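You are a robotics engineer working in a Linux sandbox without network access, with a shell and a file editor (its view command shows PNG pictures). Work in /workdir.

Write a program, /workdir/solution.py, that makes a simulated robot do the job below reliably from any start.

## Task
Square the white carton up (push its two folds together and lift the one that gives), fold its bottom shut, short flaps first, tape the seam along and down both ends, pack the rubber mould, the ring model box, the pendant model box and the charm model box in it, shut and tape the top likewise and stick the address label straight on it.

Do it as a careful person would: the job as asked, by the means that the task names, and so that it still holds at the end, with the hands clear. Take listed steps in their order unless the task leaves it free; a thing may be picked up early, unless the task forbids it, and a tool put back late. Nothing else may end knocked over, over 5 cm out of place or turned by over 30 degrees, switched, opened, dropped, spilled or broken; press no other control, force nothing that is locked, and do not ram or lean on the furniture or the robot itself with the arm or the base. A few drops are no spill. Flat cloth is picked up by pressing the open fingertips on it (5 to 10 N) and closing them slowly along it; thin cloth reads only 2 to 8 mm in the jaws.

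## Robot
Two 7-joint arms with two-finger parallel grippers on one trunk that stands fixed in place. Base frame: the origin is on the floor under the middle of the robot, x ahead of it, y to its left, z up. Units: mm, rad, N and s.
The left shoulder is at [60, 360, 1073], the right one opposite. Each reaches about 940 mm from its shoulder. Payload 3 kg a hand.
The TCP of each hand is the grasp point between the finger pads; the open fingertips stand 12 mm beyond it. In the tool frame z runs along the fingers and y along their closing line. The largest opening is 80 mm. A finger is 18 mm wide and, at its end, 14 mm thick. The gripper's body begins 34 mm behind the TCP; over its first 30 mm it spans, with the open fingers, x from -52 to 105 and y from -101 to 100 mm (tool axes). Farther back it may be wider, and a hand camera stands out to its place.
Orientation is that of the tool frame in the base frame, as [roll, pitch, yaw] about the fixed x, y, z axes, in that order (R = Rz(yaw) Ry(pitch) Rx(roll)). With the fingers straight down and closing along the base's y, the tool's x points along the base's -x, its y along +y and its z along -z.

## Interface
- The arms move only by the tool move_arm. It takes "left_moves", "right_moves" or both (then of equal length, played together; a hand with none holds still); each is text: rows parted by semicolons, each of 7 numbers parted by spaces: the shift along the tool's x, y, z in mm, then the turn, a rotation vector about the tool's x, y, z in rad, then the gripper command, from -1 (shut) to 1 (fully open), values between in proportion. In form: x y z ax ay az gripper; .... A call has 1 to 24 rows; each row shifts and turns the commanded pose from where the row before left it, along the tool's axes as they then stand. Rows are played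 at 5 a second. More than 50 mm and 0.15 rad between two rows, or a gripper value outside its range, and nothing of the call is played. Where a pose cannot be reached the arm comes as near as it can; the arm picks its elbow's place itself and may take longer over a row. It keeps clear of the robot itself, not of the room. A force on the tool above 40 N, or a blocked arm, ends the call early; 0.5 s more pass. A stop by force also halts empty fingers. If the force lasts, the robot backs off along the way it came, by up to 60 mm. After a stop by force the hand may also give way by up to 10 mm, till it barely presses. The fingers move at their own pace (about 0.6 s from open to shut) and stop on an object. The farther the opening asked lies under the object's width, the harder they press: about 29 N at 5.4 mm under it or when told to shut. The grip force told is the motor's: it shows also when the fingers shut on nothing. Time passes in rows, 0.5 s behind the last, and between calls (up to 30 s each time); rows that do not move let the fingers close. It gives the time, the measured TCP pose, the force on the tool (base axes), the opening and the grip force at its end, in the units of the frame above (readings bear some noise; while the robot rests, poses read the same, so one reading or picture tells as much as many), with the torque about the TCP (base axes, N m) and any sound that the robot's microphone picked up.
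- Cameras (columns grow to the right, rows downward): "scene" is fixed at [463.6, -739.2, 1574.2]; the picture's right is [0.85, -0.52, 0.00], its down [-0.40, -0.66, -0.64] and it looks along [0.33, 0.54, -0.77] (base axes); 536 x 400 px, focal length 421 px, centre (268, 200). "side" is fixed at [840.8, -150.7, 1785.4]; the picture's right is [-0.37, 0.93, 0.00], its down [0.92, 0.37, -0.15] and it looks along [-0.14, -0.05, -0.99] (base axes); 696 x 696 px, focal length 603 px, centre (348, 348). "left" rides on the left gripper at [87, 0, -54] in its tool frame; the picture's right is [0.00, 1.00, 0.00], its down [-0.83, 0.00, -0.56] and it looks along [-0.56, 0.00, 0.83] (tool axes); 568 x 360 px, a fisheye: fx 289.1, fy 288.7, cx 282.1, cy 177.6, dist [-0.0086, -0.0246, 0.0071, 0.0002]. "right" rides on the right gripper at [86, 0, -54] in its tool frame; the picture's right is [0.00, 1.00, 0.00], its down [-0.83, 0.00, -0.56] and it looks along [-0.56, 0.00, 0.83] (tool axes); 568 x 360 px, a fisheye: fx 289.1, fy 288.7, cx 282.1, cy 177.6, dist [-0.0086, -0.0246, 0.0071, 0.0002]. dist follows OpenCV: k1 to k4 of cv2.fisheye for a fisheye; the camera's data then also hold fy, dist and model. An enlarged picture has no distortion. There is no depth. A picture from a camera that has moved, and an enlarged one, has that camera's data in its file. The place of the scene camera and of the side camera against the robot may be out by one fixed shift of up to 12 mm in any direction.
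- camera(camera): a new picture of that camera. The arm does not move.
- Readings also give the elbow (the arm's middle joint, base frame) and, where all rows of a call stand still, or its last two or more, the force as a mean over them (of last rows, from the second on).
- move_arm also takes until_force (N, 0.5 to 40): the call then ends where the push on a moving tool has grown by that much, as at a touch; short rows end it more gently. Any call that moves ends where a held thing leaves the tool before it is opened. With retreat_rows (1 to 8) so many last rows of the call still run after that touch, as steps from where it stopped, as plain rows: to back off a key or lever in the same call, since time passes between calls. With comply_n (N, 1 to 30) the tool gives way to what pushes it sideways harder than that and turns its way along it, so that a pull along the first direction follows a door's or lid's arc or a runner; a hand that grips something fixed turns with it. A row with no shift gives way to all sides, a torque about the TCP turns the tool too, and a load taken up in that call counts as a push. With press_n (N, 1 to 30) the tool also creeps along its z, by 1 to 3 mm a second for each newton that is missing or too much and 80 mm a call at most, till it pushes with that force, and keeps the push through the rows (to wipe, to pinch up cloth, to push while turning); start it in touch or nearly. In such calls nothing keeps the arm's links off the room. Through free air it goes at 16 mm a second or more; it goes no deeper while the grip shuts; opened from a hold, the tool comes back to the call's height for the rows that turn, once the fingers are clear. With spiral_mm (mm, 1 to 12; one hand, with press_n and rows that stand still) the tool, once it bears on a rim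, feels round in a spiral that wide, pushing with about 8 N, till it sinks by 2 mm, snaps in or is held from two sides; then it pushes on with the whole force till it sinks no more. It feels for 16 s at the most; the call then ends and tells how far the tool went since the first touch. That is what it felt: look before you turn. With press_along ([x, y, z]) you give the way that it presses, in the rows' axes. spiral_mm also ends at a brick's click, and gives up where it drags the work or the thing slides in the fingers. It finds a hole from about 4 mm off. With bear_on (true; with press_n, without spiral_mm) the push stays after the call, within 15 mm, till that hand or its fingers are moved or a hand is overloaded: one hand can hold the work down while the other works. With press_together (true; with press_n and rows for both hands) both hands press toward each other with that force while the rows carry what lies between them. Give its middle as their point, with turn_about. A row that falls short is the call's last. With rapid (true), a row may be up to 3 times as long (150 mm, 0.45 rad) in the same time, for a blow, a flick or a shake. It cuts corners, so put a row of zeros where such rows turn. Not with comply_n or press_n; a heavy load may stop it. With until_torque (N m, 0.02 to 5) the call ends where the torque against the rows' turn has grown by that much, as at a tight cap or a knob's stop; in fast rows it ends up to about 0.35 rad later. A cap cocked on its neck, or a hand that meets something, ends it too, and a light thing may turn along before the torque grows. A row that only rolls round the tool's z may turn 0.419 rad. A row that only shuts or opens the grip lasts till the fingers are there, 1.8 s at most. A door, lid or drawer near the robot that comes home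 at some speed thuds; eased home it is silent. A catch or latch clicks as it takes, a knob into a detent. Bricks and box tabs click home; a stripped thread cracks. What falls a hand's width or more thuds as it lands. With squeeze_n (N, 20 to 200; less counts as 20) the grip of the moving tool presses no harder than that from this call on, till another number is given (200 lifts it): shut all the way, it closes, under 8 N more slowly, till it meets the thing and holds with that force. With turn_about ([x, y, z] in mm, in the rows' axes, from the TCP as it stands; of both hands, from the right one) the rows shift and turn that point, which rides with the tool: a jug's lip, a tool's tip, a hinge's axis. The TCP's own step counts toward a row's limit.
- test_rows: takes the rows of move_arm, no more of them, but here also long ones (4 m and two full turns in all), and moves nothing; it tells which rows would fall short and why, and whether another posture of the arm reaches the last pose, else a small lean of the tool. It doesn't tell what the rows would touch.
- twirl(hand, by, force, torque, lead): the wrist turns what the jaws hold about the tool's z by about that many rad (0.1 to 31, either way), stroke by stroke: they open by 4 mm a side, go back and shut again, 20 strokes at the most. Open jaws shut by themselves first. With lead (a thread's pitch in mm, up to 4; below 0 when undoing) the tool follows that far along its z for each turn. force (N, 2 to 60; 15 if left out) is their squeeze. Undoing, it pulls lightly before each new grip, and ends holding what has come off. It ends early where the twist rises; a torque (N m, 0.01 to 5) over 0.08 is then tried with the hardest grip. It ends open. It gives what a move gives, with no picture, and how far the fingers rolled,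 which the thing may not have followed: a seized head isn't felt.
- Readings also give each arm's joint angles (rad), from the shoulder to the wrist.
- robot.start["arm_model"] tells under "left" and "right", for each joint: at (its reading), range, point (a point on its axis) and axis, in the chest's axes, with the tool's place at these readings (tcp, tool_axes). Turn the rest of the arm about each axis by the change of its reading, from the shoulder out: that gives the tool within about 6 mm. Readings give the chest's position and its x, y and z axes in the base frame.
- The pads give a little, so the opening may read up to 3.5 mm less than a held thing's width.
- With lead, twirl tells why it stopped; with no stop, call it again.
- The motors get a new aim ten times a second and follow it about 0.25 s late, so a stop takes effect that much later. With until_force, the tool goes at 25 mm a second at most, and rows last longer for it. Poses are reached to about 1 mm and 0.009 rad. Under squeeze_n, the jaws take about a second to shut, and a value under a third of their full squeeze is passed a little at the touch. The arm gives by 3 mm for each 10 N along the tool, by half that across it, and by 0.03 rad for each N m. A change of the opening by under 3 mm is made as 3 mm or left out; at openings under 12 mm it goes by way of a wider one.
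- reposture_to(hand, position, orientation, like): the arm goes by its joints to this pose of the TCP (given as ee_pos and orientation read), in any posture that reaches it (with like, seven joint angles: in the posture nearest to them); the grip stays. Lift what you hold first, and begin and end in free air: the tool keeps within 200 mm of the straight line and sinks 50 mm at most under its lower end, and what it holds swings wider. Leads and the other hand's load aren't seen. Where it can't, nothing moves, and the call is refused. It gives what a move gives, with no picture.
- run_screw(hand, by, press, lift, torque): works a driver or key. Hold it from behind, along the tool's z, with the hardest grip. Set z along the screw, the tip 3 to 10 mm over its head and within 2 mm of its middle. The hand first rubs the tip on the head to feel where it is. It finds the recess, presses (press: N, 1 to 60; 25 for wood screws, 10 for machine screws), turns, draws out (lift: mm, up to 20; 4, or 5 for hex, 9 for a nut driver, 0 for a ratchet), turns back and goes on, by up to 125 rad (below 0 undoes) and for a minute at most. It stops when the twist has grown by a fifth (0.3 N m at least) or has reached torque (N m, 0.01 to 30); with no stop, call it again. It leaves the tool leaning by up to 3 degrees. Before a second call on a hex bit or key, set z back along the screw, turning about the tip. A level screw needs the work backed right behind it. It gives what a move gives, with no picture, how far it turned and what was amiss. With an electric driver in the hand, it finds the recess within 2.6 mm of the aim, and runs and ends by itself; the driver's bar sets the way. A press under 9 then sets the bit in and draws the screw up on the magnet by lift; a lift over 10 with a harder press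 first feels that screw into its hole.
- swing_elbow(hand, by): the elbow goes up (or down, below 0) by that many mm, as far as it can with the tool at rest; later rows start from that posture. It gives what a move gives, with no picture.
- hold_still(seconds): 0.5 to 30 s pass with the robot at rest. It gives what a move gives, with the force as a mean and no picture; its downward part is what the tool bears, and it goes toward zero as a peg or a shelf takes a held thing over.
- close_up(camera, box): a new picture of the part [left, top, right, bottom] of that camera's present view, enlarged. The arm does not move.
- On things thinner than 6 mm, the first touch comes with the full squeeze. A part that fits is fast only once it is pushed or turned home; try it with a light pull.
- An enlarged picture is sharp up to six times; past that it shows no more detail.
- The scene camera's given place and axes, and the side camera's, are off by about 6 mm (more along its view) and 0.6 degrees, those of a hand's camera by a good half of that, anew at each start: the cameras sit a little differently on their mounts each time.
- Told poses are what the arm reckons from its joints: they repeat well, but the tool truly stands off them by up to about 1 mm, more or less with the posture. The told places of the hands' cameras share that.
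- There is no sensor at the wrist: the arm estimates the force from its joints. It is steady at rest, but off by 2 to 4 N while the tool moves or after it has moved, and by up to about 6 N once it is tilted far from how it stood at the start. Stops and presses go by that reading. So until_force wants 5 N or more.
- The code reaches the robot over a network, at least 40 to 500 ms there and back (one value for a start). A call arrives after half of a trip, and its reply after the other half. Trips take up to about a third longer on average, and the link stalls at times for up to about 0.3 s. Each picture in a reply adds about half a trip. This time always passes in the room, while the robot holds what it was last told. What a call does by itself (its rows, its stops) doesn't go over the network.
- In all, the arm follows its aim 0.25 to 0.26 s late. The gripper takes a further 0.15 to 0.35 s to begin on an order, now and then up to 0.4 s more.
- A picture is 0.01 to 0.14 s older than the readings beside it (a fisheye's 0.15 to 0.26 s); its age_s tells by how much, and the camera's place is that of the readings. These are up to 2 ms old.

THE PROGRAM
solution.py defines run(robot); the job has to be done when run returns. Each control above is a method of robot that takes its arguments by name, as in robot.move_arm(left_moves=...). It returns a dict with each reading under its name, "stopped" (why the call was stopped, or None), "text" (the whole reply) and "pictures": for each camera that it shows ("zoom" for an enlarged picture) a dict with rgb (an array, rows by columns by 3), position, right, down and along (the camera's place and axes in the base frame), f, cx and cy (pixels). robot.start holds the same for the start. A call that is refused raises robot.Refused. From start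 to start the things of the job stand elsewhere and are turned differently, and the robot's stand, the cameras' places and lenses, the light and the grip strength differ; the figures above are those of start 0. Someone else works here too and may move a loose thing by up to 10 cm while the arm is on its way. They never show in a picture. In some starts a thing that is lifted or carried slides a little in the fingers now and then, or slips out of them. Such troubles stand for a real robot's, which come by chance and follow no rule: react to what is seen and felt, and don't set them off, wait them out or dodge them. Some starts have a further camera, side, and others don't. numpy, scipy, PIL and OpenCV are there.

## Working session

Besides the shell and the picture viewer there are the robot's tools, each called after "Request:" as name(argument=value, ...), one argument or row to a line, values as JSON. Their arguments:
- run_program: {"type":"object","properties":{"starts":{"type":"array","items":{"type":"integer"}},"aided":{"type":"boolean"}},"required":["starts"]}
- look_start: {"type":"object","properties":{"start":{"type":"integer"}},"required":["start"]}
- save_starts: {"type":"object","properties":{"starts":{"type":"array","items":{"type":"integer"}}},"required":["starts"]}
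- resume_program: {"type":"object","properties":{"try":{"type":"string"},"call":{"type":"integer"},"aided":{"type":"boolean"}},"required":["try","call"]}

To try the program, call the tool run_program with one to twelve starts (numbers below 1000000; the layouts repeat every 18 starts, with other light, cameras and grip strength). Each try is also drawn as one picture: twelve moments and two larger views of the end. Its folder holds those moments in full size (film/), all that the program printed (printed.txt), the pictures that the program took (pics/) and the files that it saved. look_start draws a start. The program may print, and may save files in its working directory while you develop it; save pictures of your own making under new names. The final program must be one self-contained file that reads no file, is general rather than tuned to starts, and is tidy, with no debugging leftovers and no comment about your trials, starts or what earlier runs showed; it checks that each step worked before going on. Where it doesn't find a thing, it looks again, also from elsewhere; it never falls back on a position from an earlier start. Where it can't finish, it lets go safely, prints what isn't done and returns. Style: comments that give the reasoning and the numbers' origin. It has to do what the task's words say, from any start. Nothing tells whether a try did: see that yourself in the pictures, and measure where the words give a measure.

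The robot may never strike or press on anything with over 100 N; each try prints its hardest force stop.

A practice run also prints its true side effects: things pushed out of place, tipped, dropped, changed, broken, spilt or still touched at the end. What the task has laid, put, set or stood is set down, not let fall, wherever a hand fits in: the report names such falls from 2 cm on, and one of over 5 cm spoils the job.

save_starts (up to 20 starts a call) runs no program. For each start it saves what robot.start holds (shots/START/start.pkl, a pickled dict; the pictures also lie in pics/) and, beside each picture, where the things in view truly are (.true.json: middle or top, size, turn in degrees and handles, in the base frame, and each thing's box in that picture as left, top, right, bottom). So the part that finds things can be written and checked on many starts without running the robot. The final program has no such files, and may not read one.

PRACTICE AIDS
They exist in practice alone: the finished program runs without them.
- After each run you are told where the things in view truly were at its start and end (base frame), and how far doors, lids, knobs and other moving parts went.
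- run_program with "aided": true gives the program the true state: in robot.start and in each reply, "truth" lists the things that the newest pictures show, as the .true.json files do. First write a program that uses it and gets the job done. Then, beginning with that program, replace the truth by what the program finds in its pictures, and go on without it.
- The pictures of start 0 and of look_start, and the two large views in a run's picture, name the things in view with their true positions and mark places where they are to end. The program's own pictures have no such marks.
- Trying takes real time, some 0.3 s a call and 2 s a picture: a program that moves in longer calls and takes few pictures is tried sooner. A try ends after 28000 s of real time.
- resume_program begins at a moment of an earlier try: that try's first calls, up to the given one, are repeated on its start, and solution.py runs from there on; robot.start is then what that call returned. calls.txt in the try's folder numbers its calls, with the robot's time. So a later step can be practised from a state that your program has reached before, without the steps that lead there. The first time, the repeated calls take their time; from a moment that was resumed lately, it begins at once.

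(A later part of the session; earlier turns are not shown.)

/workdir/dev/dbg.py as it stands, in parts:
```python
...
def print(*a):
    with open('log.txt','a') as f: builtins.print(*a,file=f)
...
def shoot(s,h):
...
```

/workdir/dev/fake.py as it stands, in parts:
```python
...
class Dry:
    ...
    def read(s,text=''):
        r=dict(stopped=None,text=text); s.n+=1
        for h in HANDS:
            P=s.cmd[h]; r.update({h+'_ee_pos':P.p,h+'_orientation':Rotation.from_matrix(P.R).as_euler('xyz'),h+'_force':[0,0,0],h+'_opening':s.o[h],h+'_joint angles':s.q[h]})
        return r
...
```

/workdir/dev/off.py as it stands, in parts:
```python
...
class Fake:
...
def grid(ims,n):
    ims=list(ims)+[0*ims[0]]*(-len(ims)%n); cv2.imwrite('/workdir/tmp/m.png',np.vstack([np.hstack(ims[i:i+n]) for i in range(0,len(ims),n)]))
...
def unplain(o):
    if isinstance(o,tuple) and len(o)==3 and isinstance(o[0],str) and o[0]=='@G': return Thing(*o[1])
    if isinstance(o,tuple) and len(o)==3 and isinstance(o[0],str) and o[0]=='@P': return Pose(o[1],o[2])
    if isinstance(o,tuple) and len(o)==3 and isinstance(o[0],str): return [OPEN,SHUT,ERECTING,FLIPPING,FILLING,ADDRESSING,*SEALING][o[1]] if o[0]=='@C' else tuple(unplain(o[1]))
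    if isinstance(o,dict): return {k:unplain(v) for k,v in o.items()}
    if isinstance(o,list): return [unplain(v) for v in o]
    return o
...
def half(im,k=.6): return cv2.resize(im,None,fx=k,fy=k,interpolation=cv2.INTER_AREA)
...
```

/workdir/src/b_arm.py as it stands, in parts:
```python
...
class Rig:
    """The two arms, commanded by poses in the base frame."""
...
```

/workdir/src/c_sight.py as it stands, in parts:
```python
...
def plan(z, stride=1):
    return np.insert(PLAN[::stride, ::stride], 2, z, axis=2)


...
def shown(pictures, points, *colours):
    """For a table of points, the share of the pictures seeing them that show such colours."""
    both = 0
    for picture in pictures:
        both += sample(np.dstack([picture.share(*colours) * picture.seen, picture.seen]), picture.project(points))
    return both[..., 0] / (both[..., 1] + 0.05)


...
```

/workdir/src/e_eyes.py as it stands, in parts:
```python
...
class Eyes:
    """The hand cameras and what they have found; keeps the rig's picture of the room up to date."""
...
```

```bash
cd /workdir && grep -n "does not catch" runs/*/log.txt runs/*/printed.txt | head; awk '/^== (4|11)/{p=1} /^== (5|12)/{p=0} p' runs/097_start37/log.txt | cut -c1-190 | head -90
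```

```text
runs/097_start37/log.txt:145:Trouble: the tape does not catch on the carton
runs/096_start26/printed.txt:1:Trouble: the tape does not catch on the carton
== 4 tape the bottom #299 t=530
  see carton #307 [ 616.7 -154.8  863.7] -20.9 moved 0.7 0.2 q92/1 sk89.6 [90. 36. 70. 46.] TRUE [ 617.2 -152.2  864. ] y-21.0 sk[88.9] Kb37 fb44 ft2 lb88 rb87 
  see gun #310 [ 622.5 -673.4  739.7] 15.6 moved 0.4 0.1 q95/1 
  see feeder #316 [750.9   6.4 739.7] -8.9 moved 0.4 0.1 q92/1 
  see rubber #319 [747.8 130.  739.7] 151.8 moved 0.5 0.1 q90/1 true [746.0, 132.0, 750.0] 62.0
  see ring #322 [703.4 248.1 739.7] -139.4 moved 0.3 0.4 q86/1 true [701.0, 250.0, 758.0] -139.0
  see pendant #325 [502.9 246.8 739.7] -3.1 moved 0.2 0.4 q90/1 true [502.0, 248.0, 755.0] 177.0
  see charm #328 [822.5 247.4 739.7] -21.4 moved 0.7 0.1 q89/1 true [820.0, 249.0, 755.0] 159.0
  site [ 617. -155.  864.] -21 same 80 80s
  .grip<pick t=594 r p[ 420.5 -619.7 1179.6] F[-0.2 -1.7  0.1] o60.0
  see gun #336 [ 623.8 -671.3  739.7] 15.9 moved 2.6 0.3 q93/1 
  .pick t=606 r p[ 666.8 -659.1  765.2] F[ 0.3 -1.4 -0.4] o60.0
  .grip<pick t=607 r p[ 666.6 -659.   765.3] F[-0.9 -0.6  1.3] o22.0
  .pick t=609 r p[ 665.8 -658.8  895. ] F[ 0.2 -1.9 -5.1] o22.0
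  INHAND gun [-2.  1. -0.]
  see carton #349 [ 617.1 -155.6  863.7] -20.9 moved 0.9 0.0 q93/1 sk88.8 [89. 35. 88. 44.] TRUE [ 617.2 -152.2  864. ] y-21.0 sk[88.9] Kb37 fb44 lb88 rb87 
  .draw_tape t=629 l p[ 558.3 -133.6  937.8] F[-1.5 -1.1  7.9] o70.0
  .draw_tape t=630 l p[ 558.6 -135.1  931.3] F[-3.7  1.  21.6] o69.6
draw aim [132.  -0. -60.] dev [-1.1 -0.5 -0. ] sw 10 F [ 1.7 -1.4 -3.2] o22.0 L [-1. -2. 21.]
start_tape aim [83. -0. 13.] dev [ 7.6 -2.8 -2.6] sw 21 F [ 6.1 -0.9 -3.1] o25.1 L [-3. -1. 21.]
start_tape aim [132.  -0. -60.] dev [-1.1 -0.6  0.4] sw 10 F [ 1.8 -1.1 -5.1] o22.0 L [-2. -1. 21.]
start_tape aim [77. -0. 13.] dev [ 7.1 -2.5 -2.9] sw 21 F [ 5.5 -1.3 -5. ] o25.9 L [-3. -1. 21.]
start_tape aim [132.  -0. -60.] dev [-1.5  0.6 -0.3] sw 10 F [-0.1  0.1 -2.9] o22.0 L [-2. -1. 21.]
start_tape aim [71. -0. 13.] dev [ 7.3 -2.7 -3.3] sw 21 F [ 7.5  0.7 -4.7] o26.6 L [-2. -1. 20.]
start_tape aim [132.  -0. -60.] dev [-1.4 -0.9  0. ] sw 10 F [ 0.9 -0.8 -4.8] o22.0 L [-2. -1. 20.]
Trouble: the tape does not catch on the carton
OOPS #362 Trouble <lambda>/tape/draw_tape/start_tape
fail t=649 l p[ 558.6 -134.8  931. ] F[-1.9 -0.7 20.3] o69.7 | r p[ 802.  -222.9 1028.5] F[ 0.5 -1.1 -4.8] o22.0
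  T v01_fail carton [592, -198, 864] y-25.0 t90 Kbf=88 fbf=64 ftf=1 lbf=90 lw=88.2 rbf=90
  .withdraw t=652 l p[ 558.6 -132.7  989.2] F[ 0.1 -0.8  1.6] o70.0
  .put t=664 r p[ 667.2 -657.9  806. ] F[-0.7 -2.6 -5. ] o22.0
  .touch<put! t=670 r p[ 666.3 -657.4  765.3] F[-0.4 -0.5 -3.4] o22.0
  .put t=672 r p[ 667.8 -658.   825.7] F[-0.1 -0.7 -0.6] o36.0
  .put t=673 r p[ 626.9 -671.5  866.1] F[ 0.6 -0.4 -1.3] o79.7
  see gun #378 [ 637.  -667.   739.7] 15.9 moved 13.9 0.0 q94/1 
  see carton #382 [ 621.8 -135.5  863.7] -22.9 moved 20.7 2.0 q94/1 sk88.3 [92. 49. 77. 46.] TRUE [ 622.2 -132.   864. ] y-23.0 sk[87.8] Kb51 fb45 lb88 rb89 
  see gun #385 [ 636.6 -668.6  739.7] 15.6 moved 1.7 0.3 q95/1 
  see feeder #391 [751.1   6.3 739.7] -9.0 moved 0.3 0.1 q92/1 
  see rubber #394 [747.4 130.7 739.7] 151.7 moved 0.7 0.1 q90/1 true [746.0, 132.0, 750.0] 62.0
  see ring #397 [702.9 247.3 739.7] -139.6 moved 1.0 0.2 q86/1 true [701.0, 250.0, 758.0] -139.0
  see pendant #400 [503.2 247.  739.7] -3.1 moved 0.4 0.0 q90/1 true [502.0, 248.0, 755.0] 177.0
  see charm #403 [822.6 248.5 739.7] -20.8 moved 1.1 0.6 q89/1 true [820.0, 249.0, 755.0] 159.0
  site [ 638. -140.  864.] -16  80 59s
   hop left True d0.53 err 0.00 32.4s [ 0.14 -0.1  -0.07  1.94 -0.03  1.32  0.09] [ 0.19  0.43 -0.02  1.49  0.01  1.24  0.17] 
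  see carton #411 [ 623.  -132.9  863.7] -22.8 moved 2.8 0.1 q94/1 sk87.9 [89. 50. 75. 45.] TRUE [ 622.2 -132.   864. ] y-23.0 sk[87.8] Kb51 fb45 lb88 rb89 
  .drag t=747 r p[ 624.  -131.3  934.4] F[ 0.7 -1.2  9.2] o79.0
  .bear<drag t=748 r p[ 623.9 -131.3  932.9] F[ 0.  -0.5  9.8] o79.0
  .bear<drag t=749 r p[ 624.3 -131.3  931.2] F[-0.3 -0.3 10.4] o78.8
  .bear<drag t=749 r p[ 624.1 -131.2  929.6] F[-0.1 -0.4 10.6] o78.6
  .bear<drag t=750 r p[ 624.  -131.1  928.3] F[-0.8 -0.8 11. ] o78.5
  .bear<drag t=751 r p[ 624.2 -131.   927.5] F[-1.4 -0.8 11.6] o78.4
  .bear<drag t=752 r p[ 624.3 -130.9  926.5] F[-1.4 -0.5 11.8] o78.2
  .bear<drag t=752 r p[ 624.2 -131.   926.1] F[-1.1  0.5 14.5] o78.2
  .drag t=755 r p[ 640.8 -140.1  926.3] F[ 4.3 -2.9 13.7] o79.1
  .drag t=756 r p[ 637.7 -140.4 1049. ] F[-0.6 -1.7 -1.4] o79.7
  see carton #423 [ 635.4 -141.7  863.7] -17.3 moved 2.7 1.3 q82/35 sk89.1 [88. 51. 74. 51.] TRUE [ 637.2 -140.5  864. ] y-17.0 sk[88.4] Kb52 Kt2 fb51 lb88 rb88 
  .grip<pick t=762 r p[ 637.6 -139.9 1048.7] F[-0.6 -1.5 -1.5] o59.8
  see gun #428 [ 637.6 -665.9  739.7] 15.8 moved 2.8 0.2 q93/1 
  .pick t=770 r p[ 681.3 -653.4  765.6] F[ 0.1 -2.2 -1.2] o59.8
  .grip<pick t=771 r p[ 681.2 -653.4  765.6] F[-0.7 -1.7 -0.2] o22.0
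  .pick t=773 r p[ 680.1 -654.   894.7] F[-0.3 -3.  -6.3] o22.0
  INHAND gun [-2.  1. -0.]
  see carton #440 [ 636.5 -145.9  863.7] -17.3 moved 4.3 0.0 q91/1 sk88.6 [86. 46. 94. 51.] TRUE [ 637.2 -140.5  864. ] y-17.0 sk[88.4] Kb52 fb51 lb88 rb88 
  .draw_tape t=792 l p[ 577.3 -127.9  940.2] F[-0.7 -0.3  8.9] o69.6
  .draw_tape t=794 l p[ 577.4 -127.8  928.3] F[-0.4  0.4 14.6] o68.5
draw aim [132.   0. -60.] dev [-2.2  0.1  1. ] sw 10 F [ 1.5  0.3 -3.8] o22.0 L [-1.  0. 14.]
   heard rip
start_tape aim [83. -0. 13.] dev [ 6.7 -0.7 -2.6] sw 21 F [ 7.2 -0.3 -5.3] o25.4 L [-4.  2. 15.]
   heard rip
draw aim [88.  0.  9.] dev [-5.5  0.3  5.7] sw 21 F [1.1 0.4 5.1] o22.0 L [-1.  0. 13.]
press_roller aim [88. -0. 10.] dev [-5.7  0.3  4.3] sw 21 F [-0.4  0.4  2.9] o22.0 L [-1.  0. 13.]
   heard rip
draw aim [40.  0. 10.] dev [-4.5  0.3  4.2] sw 16 F [ 1.4 -1.2  5. ] o22.0 L [-1.  1. 13.]
  .draw_tape t=808 l p[ 652.1 -151.9  927.9] F[-6.3  1.5 13.5] o68.9 | r p[ 826.7 -201.8 1096.7] F[ 0.9 -0.5 -1.4] o22.0
  .draw_tape t=812 l p[734.2 -33.3 998.7] F[-0.5 -0.3  2.4] o70.0
   heard rip, rip, rip
   heard rip, rip
draw aim [-100.    0.   10.] dev [0.5 0.9 4.7] sw -15 F [ 1.5 -0.4  5.7] o22.0 L [-0. -0.  3.]
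  INHAND gun [2. 0. 0.]
  see carton #456 [ 711.8 -167.4  863.7] -16.7 moved 2.6 0.6 q93/1 sk89.1 [90. 90. 90. 90.] TRUE [ 711.5 -165.   864.2] y-17.0 sk[88.2] Kb90 fb90 lb90 rb90 
  .draw_tape t=823 l p[ 710.  -104.9  932.8] F[0.5 0.4 2.8] o70.0
  .bear<draw_tape t=824 l p[ 710.1 -104.5  929.2] F[0.3 0.5 4.8] o70.0
  .bear<draw_tape t=825 l p[ 710.1 -104.4  929. ] F[-0.5  0.7 11.7] o70.0
  .bear<draw_tape t=826 l p[ 710.1 -104.4  928.9] F[-1.3  1.1 15.1] o70.0
draw aim [-128.   -0.  -10.] dev [-2.   0.6 -0.2] sw -69 F [ 0.6 -0.9 -4.2] o22.0 L [-2.  1. 15.]
bear aim [-125.   -0.  -10.] dev [-2.4  0.7 -0.5] sw -69 F [ 0.4 -1.  -4.6] o22.0 L [-2.  1. 15.]
bear aim [-123.   -0.  -10.] dev [-1.6  0.3  0.3] sw -70 F [ 0.3  0.2 -4.2] o22.0 L [-2.  1. 15.]
bear aim [-120.   -0.  -10.] dev [-4.   0.8 -0.3] sw -69 F [-1.8 -0.2 -4.1] o22.0 L [-1.  1. 15.]
   heard rip
bear aim [-119.   -0.  -10.] dev [-4.2  0.1 -1.6] sw -69 F [-3.7 -0.2 -4.9] o22.0 L [ 0.  0. 15.]
```

View /workdir/runs/097_start37/v01_fail.png

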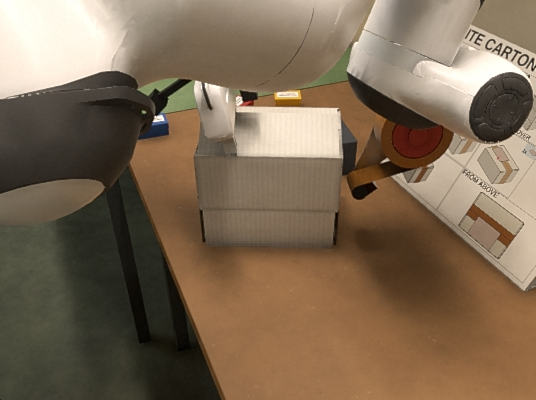

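```bash
cd /workdir && awk '/^== (3)/{p=1} /^== (4)/{p=0} p' runs/097_start37/log.txt | cut -c1-190 | tail -32; echo; for d in runs/09[4-7]_start*/; do [ -f $d/log.txt ] && grep -B3 "^draw aim \[132" $d/log.txt | grep -v "^--" | awk -v d=$d '/see carton/{s=$0; sub(/.*TRUE/,"",s)} /draw_tape/{f=$0; sub(/.*l p/,"",f)} /^draw aim/{print d, s, f}' ; done | cut -c1-190
```

```text
  site [ 638. -140.  864.] -20  80 220s
   hop left True d0.53 err 0.06 32.4s [-0.02 -0.11  0.1   1.95 -0.05  1.31  0.08] [-0.    0.42  0.2   1.52 -0.09  1.23  0.22] 
  see carton #227 [529.4 -68.2 863.7] -95.8 moved 0.7 0.1 q96/1 sk85.9 [ 1.  0. 54. -2.] TRUE [529.5 -65.5 864. ] y-96.0 sk[85.6] fb-2 lb53 
  .drag t=416 r p[450.9 -60.3 976.8] F[-1.2 -0.7 -0.6] o40.0
  .drag t=418 r p[452.1 -60.9 978.9] F[-0.7  0.1 -1.4] o3.4
  .drag t=425 r p[ 610.6 -215.2  980. ] F[-1.7 -0.1 -0.5] o3.4
  .drag t=428 r p[ 610.2 -215.5 1110.3] F[-0.4 -1.3 -0.6] o40.4
  see carton #236 [ 633.  -149.5  863.7] -20.2 moved 10.5 0.2 q97/1 sk85.2 [ 1. -1. 53.  1.] TRUE [ 633.2 -144.5  864. ] y-20.0 sk[86.0] fb-1 lb53 
  see carton #242 [ 633.8 -145.7  863.7] -20.2 moved 3.9 0.0 q98/1 sk85.8 [-1. -0. 52. -1.] TRUE [ 633.2 -144.5  864. ] y-20.0 sk[86.0] fb-1 lb53 
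  .drag t=440 r p[ 607.7 -215.4  976.2] F[-0.6 -1.1 -0.2] o40.4
  .drag t=442 r p[ 607.3 -215.6  979.3] F[-0.6 -0.9 -0.7] o3.4
  .drag t=443 r p[ 611.5 -210.3  979.4] F[ 0.1 -1.6  0. ] o3.4
  .drag t=445 r p[ 612.3 -210.9 1109.8] F[ 0.9 -2.2 -2. ] o40.4
  see carton #250 [ 635.6 -144.9  863.7] -20.1 moved 5.2 0.1 q98/1 sk85.6 [ 0. -2. 53.  1.] TRUE [ 636.8 -141.5  864. ] y-20.0 sk[85.8] fb-1 lb53 
  see carton #261 [ 635.7 -143.1  863.7] -20.0 moved 1.8 0.1 q96/1 sk85.9 [-1.  1. 54. -1.] TRUE [ 636.8 -141.5  864. ] y-20.0 sk[85.8] fb-1 lb53 
  .crease t=465 r p[ 726.4 -209.1 1006.5] F[-0.6  0.2 -0.1] o0.0
  .crease t=472 r p[ 656.6 -183.9  904.9] F[0.5 0.2 3.5] o0.0
  .crease t=474 r p[ 625.1 -172.2 1111.6] F[-1.5 -1.4 -1.5] o0.0
  see carton #273 [ 636.1 -147.6  863.7] -21.0 moved 4.5 1.0 q96/1 sk86.0 [56. -0. 55. -1.] TRUE [ 637. -146.  864.] y-21.0 sk[86.1] Kb-2 fb-1 lb54 rb57 
  .fold t=486 r p[ 624.  -183.7  910.4] F[ 1.1 -1.6  6.4] o80.0
  .fold_long_flap t=488 l p[672.  -53.2 997.5] F[0.8 1.  2.5] o70.0
  .fold_long_flap t=494 l p[ 649.2 -114.2  978.7] F[ 2.9  2.4 10.2] o70.0
  .fold_long_flap t=497 r p[ 622.9 -184.5 1037. ] F[-0.5  0.7 -0.7] o80.0
  .fold_long_flap t=498 r p[ 587.1 -277.4 1077.1] F[-0.9 -2.1  0.4] o80.0
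  .fold_long_flap t=501 l p[ 640.9 -135.3  928.7] F[-0.4  0.4 12.4] o70.0
  .fold_long_flap t=505 l p[ 701.5   21.3 1096.4] F[1.3 0.8 1.7] o70.0
  see carton #289 [ 621.4 -149.   863.7] -21.4 moved 14.8 0.4 q96/1 sk87.9 [83. 43. 85. -1.] TRUE [ 622.  -146.2  864. ] y-21.0 sk[87.4] Kb43 Kt1 fb-2 lb84 rb89 
  .fold_long_flap t=515 r p[ 589.9 -228.8 1000. ] F[-0.5 -1.1 -0.1] o70.0
  .fold_long_flap t=520 r p[ 609.  -181.1  981.1] F[-1.6 -0.1  9.9] o70.2
  .fold_long_flap t=523 r p[ 617.9 -158.   927.6] F[-1.   1.2 12.3] o70.1
  .fold_long_flap t=526 r p[ 555.1 -317.5 1099. ] F[-0.1 -0.9 -0.1] o70.0
  see carton #299 [ 616.2 -154.3  863.7] -21.1 moved 7.4 0.3 q98/1 sk89.3 [90. 37. 91. 43.] TRUE [ 617.2 -152.2  864. ] y-21.0 sk[88.9] Kb37 fb44 lb88 rb87 

runs/094_start12/  [ 622. -160.  864.] y-15.0 sk[88.3] Kb51 fb51 lb88 rb88  
runs/094_start14/  [ 571.8 -108.   790. ] y-179.0 sk[89.0] Kt42 ft45 lt87 rt87  
runs/094_start16/  [ 584.  -100.5  864. ] y-1.0 sk[88.6] Kb38 fb44 lb88 rb87  
runs/094_start16/  [577.5 -81.  790. ] y164.0 sk[89.0] Kt49 ft50 lt88 rt88  
runs/094_start19/  [ 564.  -134.5  864. ] y-22.0 sk[88.8] Kb37 fb44 lb88 rb87  
runs/094_start9/  [513.5  38.5 864. ] y7.0 sk[88.7] Kb50 fb51 lb88 rb88  
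runs/097_start37/  [ 617.2 -152.2  864. ] y-21.0 sk[88.9] Kb37 fb44 lb88 rb87  [ 558.6 -135.1  931.3] F[-3.7  1.  21.6] o69.6
runs/097_start37/  [ 637.2 -140.5  864. ] y-17.0 sk[88.4] Kb52 fb51 lb88 rb88  [ 577.4 -127.8  928.3] F[-0.4  0.4 14.6] o68.5
runs/097_start37/  [ 595.5 -153.8  790. ] y171.0 sk[88.9] Kt43 ft44 lt87 rt87  [ 534.1 -148.4  854.4] F[-0.5  1.2 15.5] o68.5
runs/097_start39/  [ 529.  -242.5  864. ] y12.0 sk[89.0] Kb50 fb50 lb88 rb88  [ 469.5 -259.   928.6] F[-0.3  0.  11.8] o68.5
runs/097_start39/  [ 533.  -252.5  790. ] y-165.0 sk[89.0] Kt43 ft45 lt87 rt87  [ 474.2 -272.7  854.9] F[ 0.8 -0.3 11.3] o68.3
```

```bash
cd /workdir && python3 - <<'E'
import pickle,glob
o={}
for f in sorted(glob.glob('runs/0[89]*/ck_01.pkl')):
    n=int(f.split('start')[1].split('/')[0].split('_')[0]); e=pickle.load(open(f,'rb'))['state']['eyes']; o.setdefault(n%18,[]).append((n,int(e['front']),int(e['right']),int(e['left'])))
for k in sorted(o): print(k,sorted(set(o[k])))
E
ls shots/9/pics
```

```text
0 [(18, 482, -927, 277), (54, 480, -930, 277)]
1 [(1, 432, -877, 325), (19, 432, -885, 327), (19, 432, -880, 325), (19, 432, -875, 325), (37, 432, -882, 322)]
2 [(2, 382, -782, 425), (2, 382, -780, 425), (2, 382, -777, 425)]
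3 [(21, 335, -877, 325), (39, 337, -875, 325)]
4 [(4, 382, -782, 422), (22, 382, -780, 425), (22, 382, -780, 427), (40, 382, -780, 427)]
5 [(23, 432, -827, 377), (23, 432, -825, 375), (23, 435, -825, 375)]
6 [(24, 432, -827, 375)]
7 [(25, 527, -915, 277), (25, 530, -917, 280), (43, 530, -927, 275)]
8 [(8, 385, -927, 272), (8, 385, -927, 275), (8, 385, -925, 272), (44, 382, -922, 277)]
9 [(9, 335, -927, 275), (9, 337, -925, 272), (45, 200, -922, 277)]
10 [(10, 332, -877, 322), (10, 332, -875, 322), (10, 332, -872, 322), (46, 332, -872, 327)]
11 [(11, 432, -827, 372), (11, 432, -825, 372)]
12 [(12, 432, -827, 375)]
13 [(13, 382, -775, 427), (13, 385, -775, 427)]
14 [(14, 385, -835, 377)]
15 [(15, 530, -877, 325), (15, 532, -877, 325)]
16 [(16, 432, -780, 425), (16, 432, -777, 425)]
17 [(17, 432, -730, 472), (17, 432, -730, 475)]
000_left.json
000_left.png
000_left.true.json
000_right.json
000_right.png
000_right.true.json
000_scene.json
000_scene.png
000_scene.true.json
000_side.json
000_side.png
000_side.true.json
```

```bash
cd /workdir && cat src/c_sight.py; sed -n 40,80p dev/off.py
```

```text
# ---------------------------------------------------------------- sight

CELL = 1.25     # mm a cell of the plan, about a pixel of a hand camera at working distance
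PLAN = np.dstack(np.mgrid[200:1200:CELL, -950:650:CELL])    # all that the hands can reach

# Colours as log(red / green) and log(blue / green), less the same of the bench top,
# which takes out each camera's exposure and colour cast.
HUES = {"bench": (0, 0), "grey": (-0.26, 0.32), "green": (-0.75, -0.11), "red": (0.6, 0.23),
        "blue": (-0.57, 0.76), "amber": (0.04, -0.5)}


def plan(z, stride=1):
    return np.insert(PLAN[::stride, ::stride], 2, z, axis=2)


def sample(image, pixels):
    return cv2.remap(image, pixels.astype(np.float32), None, cv2.INTER_LINEAR)


class Picture:
    """A hand camera's picture without distortion; seen marks what the robot doesn't hide."""

    def __init__(self, data, hand):
        self.hand = hand
        self.told = Pose(data["position"], np.column_stack([data[k] for k in ("right", "down", "along")]))
        self.pose, self.f = self.told, data["f"]
        self.rgb, self.centre = data["rgb"], vec(data["cx"], data["cy"])
        self.seen = np.ones(self.rgb.shape[:2], np.float32)
        if data.get("model") == "fisheye":
            self.centre = vec(420, 280)
            lens = np.array([[self.f, 0, data["cx"]], [0, data["fy"], data["cy"]], Z])
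            plain = np.array([[self.f, 0, 420], [0, self.f, 280], Z])
            pixels = np.dstack(cv2.fisheye.initUndistortRectifyMap(
                lens, vec(*data["dist"]), np.eye(3), plain, (840, 560), cv2.CV_32FC1))
            self.rgb, self.seen = sample(self.rgb, pixels), sample(self.seen, pixels)

    def project(self, points):
        local = self.pose.inverse() @ points
        return self.centre + self.f * local[..., :2] / np.maximum(local[..., 2:], 5)

    def outline(self, shape):
        image = np.zeros(self.seen.shape, np.float32)
        for corners in self.project(shape):
            cv2.fillConvexPoly(image, cv2.convexHull(np.int32(corners * 16)), 1, shift=4)
        return image

    def hide(self, shape):
        self.seen = self.seen * (1 - self.outline(shape))

    def without(self, shape):
        """A copy that leaves out what lies in line with a shape."""
        rest = copy(self)
        rest.hide(shape)
        return rest

    def sort_colours(self, bench):
        """Shares each pixel out among the colours; grey is white where it outshines the bench."""
        light = np.log((cv2.GaussianBlur(np.float32(self.rgb), (0, 0), 0.6) + 2) / np.float32(bench + 2))
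        hue = light[..., ::2] - light[..., 1:2]
        self.shade = cv2.GaussianBlur(np.dstack([light[..., 1], 1.5 * hue]), (0, 0), 0.7)
        shares = softmax([-30 * ((hue - np.float32(h)) ** 2).sum(-1) for h in HUES.values()], axis=0)
        colours = dict(zip(HUES, shares))
        # A blurred border passes through other hues on its way to the bench's.
        for name in ("green", "red", "blue", "amber"):
            colours[name] = np.minimum(cv2.dilate(colours[name], np.ones((5, 5))), 1 - shares[0])
        colours["white"] = colours["grey"] * expit(15 * light[..., 1])
        colours["dark"] = colours.pop("grey") - colours["white"]
        self.colours = {name: np.uint8(255 * share + 0.5) for name, share in colours.items()}

    def share(self, *colours):
        return sum(np.float32(self.colours[name]) for name in colours) / 255

    def edges(self, shape, colour, reach):
        """How much the picture shows of an edge at each mm across the visible edges of a shape.

        With a colour, only the outline counts, and only where that colour ends. Gives which
        points of the rim were used, their normals (in mm a pixel) and the strengths.
        """
        points, ways, owners = rim(shape)
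        pixels = self.project(points)[:, None]
        normal = unit(self.project(points + ways)[:, None] - pixels)[..., ::-1] * (1, -1)
        used = sample(cv2.erode(self.seen, np.ones((9, 9))), pixels)[:, 0] > 0.99
        if colour:
            inside = self.outline(shape)
            sense = sample(inside, pixels - 2.5 * normal) - sample(inside, pixels + 2.5 * normal)
            used &= np.abs(sense[:, 0]) > 0.9
            normal = normal * np.sign(sense)[..., None]
        used &= ~screened(points, owners, self.pose.p, shape)
        pixels, normal = pixels[used], normal[used]
        scale = norm(points[used] - self.pose.p)[:, None, None] / self.f
        line = pixels + np.arange(-reach, reach + 1)[:, None] * normal / scale
        strength = np.zeros(line.shape[:2])
        if used.any():
            image = self.share(colour) if colour else self.shade
            drop = sample(image, line - 1.3 * normal) - sample(image, line + 1.3 * normal)
            strength = np.maximum(drop, 0) if colour else 1 - np.exp(-(norm(drop) / 0.12) ** 2)
            strength *= sample(cv2.erode(self.seen, np.ones((7, 7))), line)
        return used, (normal * scale)[:, 0], strength


def rim(shape):
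    """Points every 5 mm along a shape's edges, the directions of the edges there, and their boxes."""
    start, end = shape[:, EDGES].reshape(-1, 2, 3).transpose(1, 0, 2)
    count = norm(end - start).round() // 5
    edge, step = np.nonzero(np.arange(count.max()) < count[:, None])
    way = (end - start)[edge]
    return start[edge] + way * ((step + 0.5) / count[edge])[:, None], unit(way), edge // len(EDGES)


def screened(points, owners, eye, shape):
    """Which points of a shape's rim lie behind one of its boxes, or where another joins on."""
    hidden = np.zeros(len(points), bool)
    for k, corners in enumerate(shape):
        sides = corners[[4, 2, 1]] - corners[0]
        start, way = np.array([points - corners[0], unit(eye - points)]) @ np.linalg.inv(sides)
        grown = np.where(owners == k, -0.05, 0.3)[:, None] / norm(sides)
        cuts = np.sort(np.array([-grown - start, 1 + grown - start]) / (way + 1e-9), axis=0)
        hidden |= cuts[1].min(1) > np.maximum(cuts[0].max(1), 0)
    return hidden


def climb(changes, slopes, offsets, strength, blurs):
    """Moves several sets of changes uphill in edge strength; gives the one that ends highest.

    A change shifts each point across its edge by offsets + change @ slopes. The points are
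    drawn to the edges near them, as far as the blur reaches; those with none near don't count.
    """
    steps = np.arange(strength.shape[1])
    for blur in blurs:
        soft = gaussian_filter1d(np.dstack([strength, strength * steps]), blur, axis=1, mode="constant")
        floor = 0.2 / (1 + blur)
        for _ in range(6):
            across = offsets + changes @ slopes
            mass, moment = sample(soft, np.dstack([across, np.indices(across.shape)[1]])).transpose(2, 0, 1)
            square = (slopes * (mass / (mass + floor))[:, None]) @ slopes.T + blur ** 2 * np.eye(len(slopes))
            pull = ((moment - mass * offsets) / (mass + floor)) @ slopes.T
            changes = np.linalg.solve(square, pull[..., None])[..., 0]
    return changes[np.argmax(np.log(mass + floor).sum(1) - norm(changes) ** 2 / 2)]


def fit(model, guess, spread, pictures, colour=None):
    """Varies the numbers of model(numbers), a shape, till its edges lie on those in the pictures.

    spread tells how far each number may be off; the first is a length. Gives the numbers and
    the share of the edges that fit.
    """
    rng, change = np.random.default_rng(0), np.zeros(len(guess))
    for width, tries in ((1, 60), (0.6, 30), (0.2, 6), (0, 1)):
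        numbers, reach = guess + change * spread, int(4 * width * spread[0]) + 6
        shape = model(numbers)
        points, ways, _ = rim(shape)
        varied = np.array([rim(model(numbers + 0.01 * step))[0] for step in np.diag(spread)])
        used, normals, strength = zip(*[picture.edges(shape, colour, reach) for picture in pictures])
        slopes = np.hstack([((picture.project(varied[:, u]) - picture.project(points[u])) * n).sum(-1) / 0.01
                            for picture, u, n in zip(pictures, used, normals)])
        strength = np.vstack(strength)
        if len(strength) < 8:
            return guess, 0
        few = slice(None, None, len(strength) * tries // 20000 + 1)
        change = climb(change + width * rng.normal(size=(tries, len(guess))), slopes[:, few],
                       (reach - change @ slopes)[few], strength[few], np.geomspace(1 + width * spread[0] / 2, 1, 4))
    # A shape that is off lengthwise still fits along its sides, so its ends count separately.
    sides = np.abs(np.vstack([ways[u] for u in used]) @ unit(shape[0, 4] - shape[0, 0])) > 0.7
    fits = strength[:, reach - 2:reach + 3].max(1) > 0.35
    return guess + change * spread, min(fits[part].sum() / (part.sum() + 3) for part in (sides, ~sides))


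def best_fit(fits, least):
    """The first of some fits that is plainly right, else the best if it reaches that share."""
    best = None
    plain = least + 0.2
    for found, share in fits:
        if share > least:
            best, least = found, share
        if share > plain:
            break
    return best


def locate(shape, guess, pictures, colour, reach=8, rise=0):
    """Fits the pose of a shape that stands upright, its height within rise."""
    swing = min(np.degrees(reach / norm(shape[..., :2]).max()), 20)
    numbers, share = fit(lambda v: spot(*v) @ shape, vec(*guess.p, guess.yaw),
                         vec(reach, reach, rise, swing), pictures, colour)
    return spot(*numbers), share


def shown(pictures, points, *colours):
    """For a table of points, the share of the pictures seeing them that show such colours."""
    both = 0
    for picture in pictures:
        both += sample(np.dstack([picture.share(*colours) * picture.seen, picture.seen]), picture.project(points))
    return both[..., 0] / (both[..., 1] + 0.05)


def search(shape, pictures, colour, z, taken):
    """The poses at which a shape's top best covers a colour, with bench or floor round it.

    White amid the colour counts too, as the boxes bear labels. A thing's sides show in some
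    pictures only, which squaring the shares plays down. Nothing is sought within the shape taken.
    """
    half, cells = np.ptp(shape, (0, 1))[:2] / 2, plan(z + shape[..., 2].max(), 2)
    amid = cv2.morphologyEx(shown(pictures, cells, colour), cv2.MORPH_CLOSE, np.ones((17, 17)))
    inner = amid * shown(pictures, cells, *{colour, "white"}) * (distances(cells, taken) > 0)
    outer = shown(pictures, cells, "bench", "dark")
    count = int((norm(half) + 20) / CELL / 2)
    grid = 2 * CELL * np.dstack(np.mgrid[-count:count + 1, -count:count + 1])
    scores = []
    for yaw in range(0, 180, 6):
        beyond = (np.abs(grid @ turn(Z, yaw)[:2, :2]) - half).max(-1)
        top, ring = beyond < 0, np.abs(beyond - 10) < 5
        scores.append(cv2.filter2D(inner, -1, top / top.sum()) * cv2.filter2D(outer, -1, ring / ring.sum()))
    best, yaws = np.max(scores, axis=0), 6 * np.argmax(scores, axis=0)
    for _ in range(4):
        cell = np.unravel_index(best.argmax(), best.shape)
        yield spot(*cells[cell][:2], z, yaws[cell])
        best[norm(cells - cells[cell]) < 20] = 0


def details_in(picture, z):
    """The lines of sight to a picture's 1500 plainest details, and what these look like.

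    They are found in a plan at a rough bench height z, where they look alike from all sides;
    strip by strip, to spare memory.
    """
    sift, found = cv2.SIFT_create(contrastThreshold=0.015), []
    for first in range(0, PLAN.shape[1] - 80, 240):
        cells = np.insert(PLAN[:, first:first + 320], 2, z, axis=2)
        pixels = picture.project(cells)
        seen = cv2.erode(np.uint8(sample(picture.seen, pixels) > 0.99), np.ones((15, 15)))
        seen[:, :40] = seen[:, 280:] = 0
        keys, looks = sift.detectAndCompute(sample(picture.rgb, pixels), seen)
        found += [(key.response, cells[0, 0] + CELL * vec(*key.pt[::-1], 0), looks[i]) for i, key in enumerate(keys)]
    _, places, looks = zip(*sorted(found, key=lambda each: each[0])[-1500:])
    return unit(picture.pose.inverse() @ np.array(places)), np.array(looks)


def shared_details(pictures, z):
    """Pairs of pictures that show the same detail, and their lines of sight to it."""
    rays, looks = zip(*[details_in(picture, z) for picture in pictures])
    views, local = [], []
    for i, j in zip(*np.triu_indices(len(pictures), 1)):
        for best, second in cv2.BFMatcher().knnMatch(looks[i], looks[j], 2):
            if best.distance < 0.75 * second.distance:
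                views.append((i, j))
                local.append((rays[i][best.queryIdx], rays[j][best.trainIdx]))
    return np.array(views), np.array(local)


def calibrate(pictures, views, local, rise=None):
    """How the hand cameras sit on their mounts, and the places of the details they share.

    Lines of sight to a detail must meet. That says little about the height of it all;
    rise tells by how much a touch has found it higher.
    """
    def mounts(x):
        # In units of the stated mounting errors, 3 mm and 0.35 degrees.
        return {hand: Pose(3 * v[:3], Rotation.from_rotvec(0.006 * v[3:]).as_matrix())
                for hand, v in zip(HANDS, x.reshape(2, 6))}

    def meet(x):
        cameras = [picture.told @ mounts(x)[picture.hand] for picture in pictures]
        a, b = np.array([camera.p for camera in cameras])[views.T]
        u, v = np.einsum("nkij,nkj->kni", np.array([camera.R for camera in cameras])[views], local)
        normal = np.cross(u, v)
        far = (np.cross(b - a, v) * normal).sum(1) / norm(normal) ** 2
        return ((b - a) * unit(normal)).sum(1), a + far[:, None] * u

    x = np.zeros(12)
    for gate in (15, 4, 1.5):
        close = np.abs(meet(x)[0]) < gate
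        views, local = views[close], local[close]
        x = least_squares(lambda x: np.append(meet(x)[0], 0.5 * x), x, loss="soft_l1", f_scale=gate / 3).x
    if rise is not None:
        level = meet(x)[1][:, 2] + rise
        x = least_squares(lambda x: np.r_[meet(x)[0], 0.5 * x, 30 * np.median(meet(x)[1][:, 2] - level)], x).x
    return mounts(x), meet(x)[1]


    ims=list(ims)+[0*ims[0]]*(-len(ims)%n); cv2.imwrite('/workdir/tmp/m.png',np.vstack([np.hstack(ims[i:i+n]) for i in range(0,len(ims),n)]))
def overlay(p,shapes,im=None):
    im=p.rgb[:,:,::-1].copy() if im is None else im; im=np.uint8(im*(0.5+0.5*p.seen[...,None]))
    for sh in shapes: cv2.drawContours(im,cv2.findContours(np.uint8(p.outline(sh)),cv2.RETR_EXTERNAL,1)[0],-1,(255,0,255))
    return im[::-1,::-1]
def world(s):
    d=pickle.load(open(f'/workdir/tmp/rooms/{s}.pkl','rb')); rig=Rig(Fake()); e=Eyes(rig); rig.room=d['room']; e.places={n:Pose(*v) for n,v in d['places'].items()}; e.front,e.right,e.left=d['edges']; e.top=740
    return rig,e,Planner(rig,e)
def unplain(o):
    if isinstance(o,tuple) and len(o)==3 and isinstance(o[0],str) and o[0]=='@G': return Thing(*o[1])
    if isinstance(o,tuple) and len(o)==3 and isinstance(o[0],str) and o[0]=='@P': return Pose(o[1],o[2])
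    if isinstance(o,tuple) and len(o)==3 and isinstance(o[0],str): return [OPEN,SHUT,ERECTING,FLIPPING,FILLING,ADDRESSING,*SEALING][o[1]] if o[0]=='@C' else tuple(unplain(o[1]))
    if isinstance(o,dict): return {k:unplain(v) for k,v in o.items()}
    if isinstance(o,list): return [unplain(v) for v in o]
    return o
def shots(run,*ns):
    """rebuilds eyes and pictures from saved shots (call numbers; all if none)"""
    d=sorted(glob.glob(f'/workdir/runs/{run}*'),key=len)[0]; out=[]
    for f in [f'{d}/shot_{n:04d}.pkl' for n in ns] or sorted(glob.glob(d+'/shot_*')):
        s=pickle.load(open(f,'rb')); robot=Fake(); rig=Rig(robot); e=Eyes(rig); vars(e).update(unplain(s['eyes'])); rig.room=s['room']; rig.reading=s['reading']; rig.load=s['load']
        robot.camera=lambda camera:{'pictures':{camera:s}}; p=e.shoot(s['hand']); p.truth={t['name']:t for t in s['truth']}; p.n=int(f[-8:-4]); p.eyes=e; out.append(p)
    return e,out
def half(im,k=.6): return cv2.resize(im,None,fx=k,fy=k,interpolation=cv2.INTER_AREA)
def marks(p,shape,colour=None,im=None,k=1,crop=True):
    im=np.uint8(255*(p.rgb[:,:,::-1]/255.)**.7*(0.5+0.5*p.seen[...,None])); u,n,st=p.edges(shape,colour,2); q=p.project(rim(shape)[0][u])
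    im=cv2.resize(im,None,fx=2,fy=2)
    for a,ok in zip(q,st.max(1)>.35): cv2.circle(im,tuple(np.int32(2*a+1)),1,(0,255,0) if ok else (0,0,255),-1)
    if len(q):
        c=(q.min(0)+q.max(0)); r=np.ptp(q,axis=0).max()+40; im=cv2.getRectSubPix(im,(int(2*r),int(2*r)),tuple(map(float,c)))
    return cv2.resize(im[::-1,::-1],(int(400*k),)*2,interpolation=cv2.INTER_AREA)
def truestate(T,near):
    """true centre, yaw, skew, flap angles by name"""
    W={n.split()[2]:t for n,t in T.items() if n.endswith(' wall')}
    if 'white carton' in T: W['front']=T['white carton']
    c=[(vec(*W[a]['centre'])+W[b]['centre'])/2 for a,b in (('left','right'),('front','back')) if a in W and b in W]
    return (np.mean(c,0).round(1) if c else None),T.get('white carton',{}).get('yaw'),[t['now'] for n,t in W.items() if n in('left','right')][:1],{''.join(w[0] for w in n.replace('back','K').split()[2:4]):round(t['now']) for n,t in T.items() if n.endswith('flap') and abs(t['now'])>.9}
_fit=fit; SH=[]
def fit(*a):
    r=_fit(*a); SH.append(int(100*r[1])); return r
def resurvey(run,first=0):
    d=sorted(glob.glob(f'/workdir/runs/{run}*'),key=len)[0]; D=[pickle.load(open(f,'rb')) for f in sorted(glob.glob(d+'/shot_*'))[first:first+8]]
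```

```bash
cd /workdir && export OMP_NUM_THREADS=1 && sed -n 80,100p dev/off.py; cat > tmp/fr.py <<'E'
exec(open('dev/off.py').read())
import sys
def pics(d):
    ck=unplain(pickle.load(open(d+'/ck_01.pkl','rb'))['state']['eyes']); out=[]
    for f in sorted(glob.glob(d+'/shot_*'))[:8]:
        s=pickle.load(open(f,'rb')); robot=Fake(); rig=Rig(robot); e=Eyes(rig); e.mounts,e.bench_colour=ck['mounts'],ck['bench_colour']; rig.reading=s['reading']
        robot.camera=lambda camera:{'pictures':{camera:s}}; out.append(e.shoot(s['hand']))
    return ck,out
if __name__=='__main__':
    ck,P=pics('runs/097_start45'); print(ck['bench_colour'])
    cells=plan(740,2); b=shown(P,cells,'bench')
    ims=[half(p.rgb[::-1,::-1,::-1],.4) for p in P[4:]]+[half(classes_(p)[::-1,::-1],.4) for p in P[4:]] if 0 else []
    for p in P: ims.append(half(p.rgb[::-1,::-1,::-1],.38))
    for p in P[:3]: ims.append(half(np.dstack([p.colours['bench']]*3)[::-1,::-1],.38))
    ims.append(cv2.resize(np.uint8(255*np.dstack([b]*3))[::-1,::-1],ims[0].shape[1::-1]))
    grid(ims,4); print((b>.5).sum(1)[:80:2],(b>.5).sum(1).max())
E
python3 tmp/fr.py
```

```text
    d=sorted(glob.glob(f'/workdir/runs/{run}*'),key=len)[0]; D=[pickle.load(open(f,'rb')) for f in sorted(glob.glob(d+'/shot_*'))[first:first+8]]
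    f='/tmp/sv_%s.pkl'%run; pickle.dump(D,open(f,'wb')); return replay(f)
{'left': array([126.,  98.,  65.]), 'right': array([131., 101.,  65.])}
[163 124 210 151  25  40  38  31  34  27  20  15   8   3   2   2   4   3   2   4   4   7   4   4   5   5   4 285 481 481 481 481 481 481 381 340 337 335 340 333] 481
```

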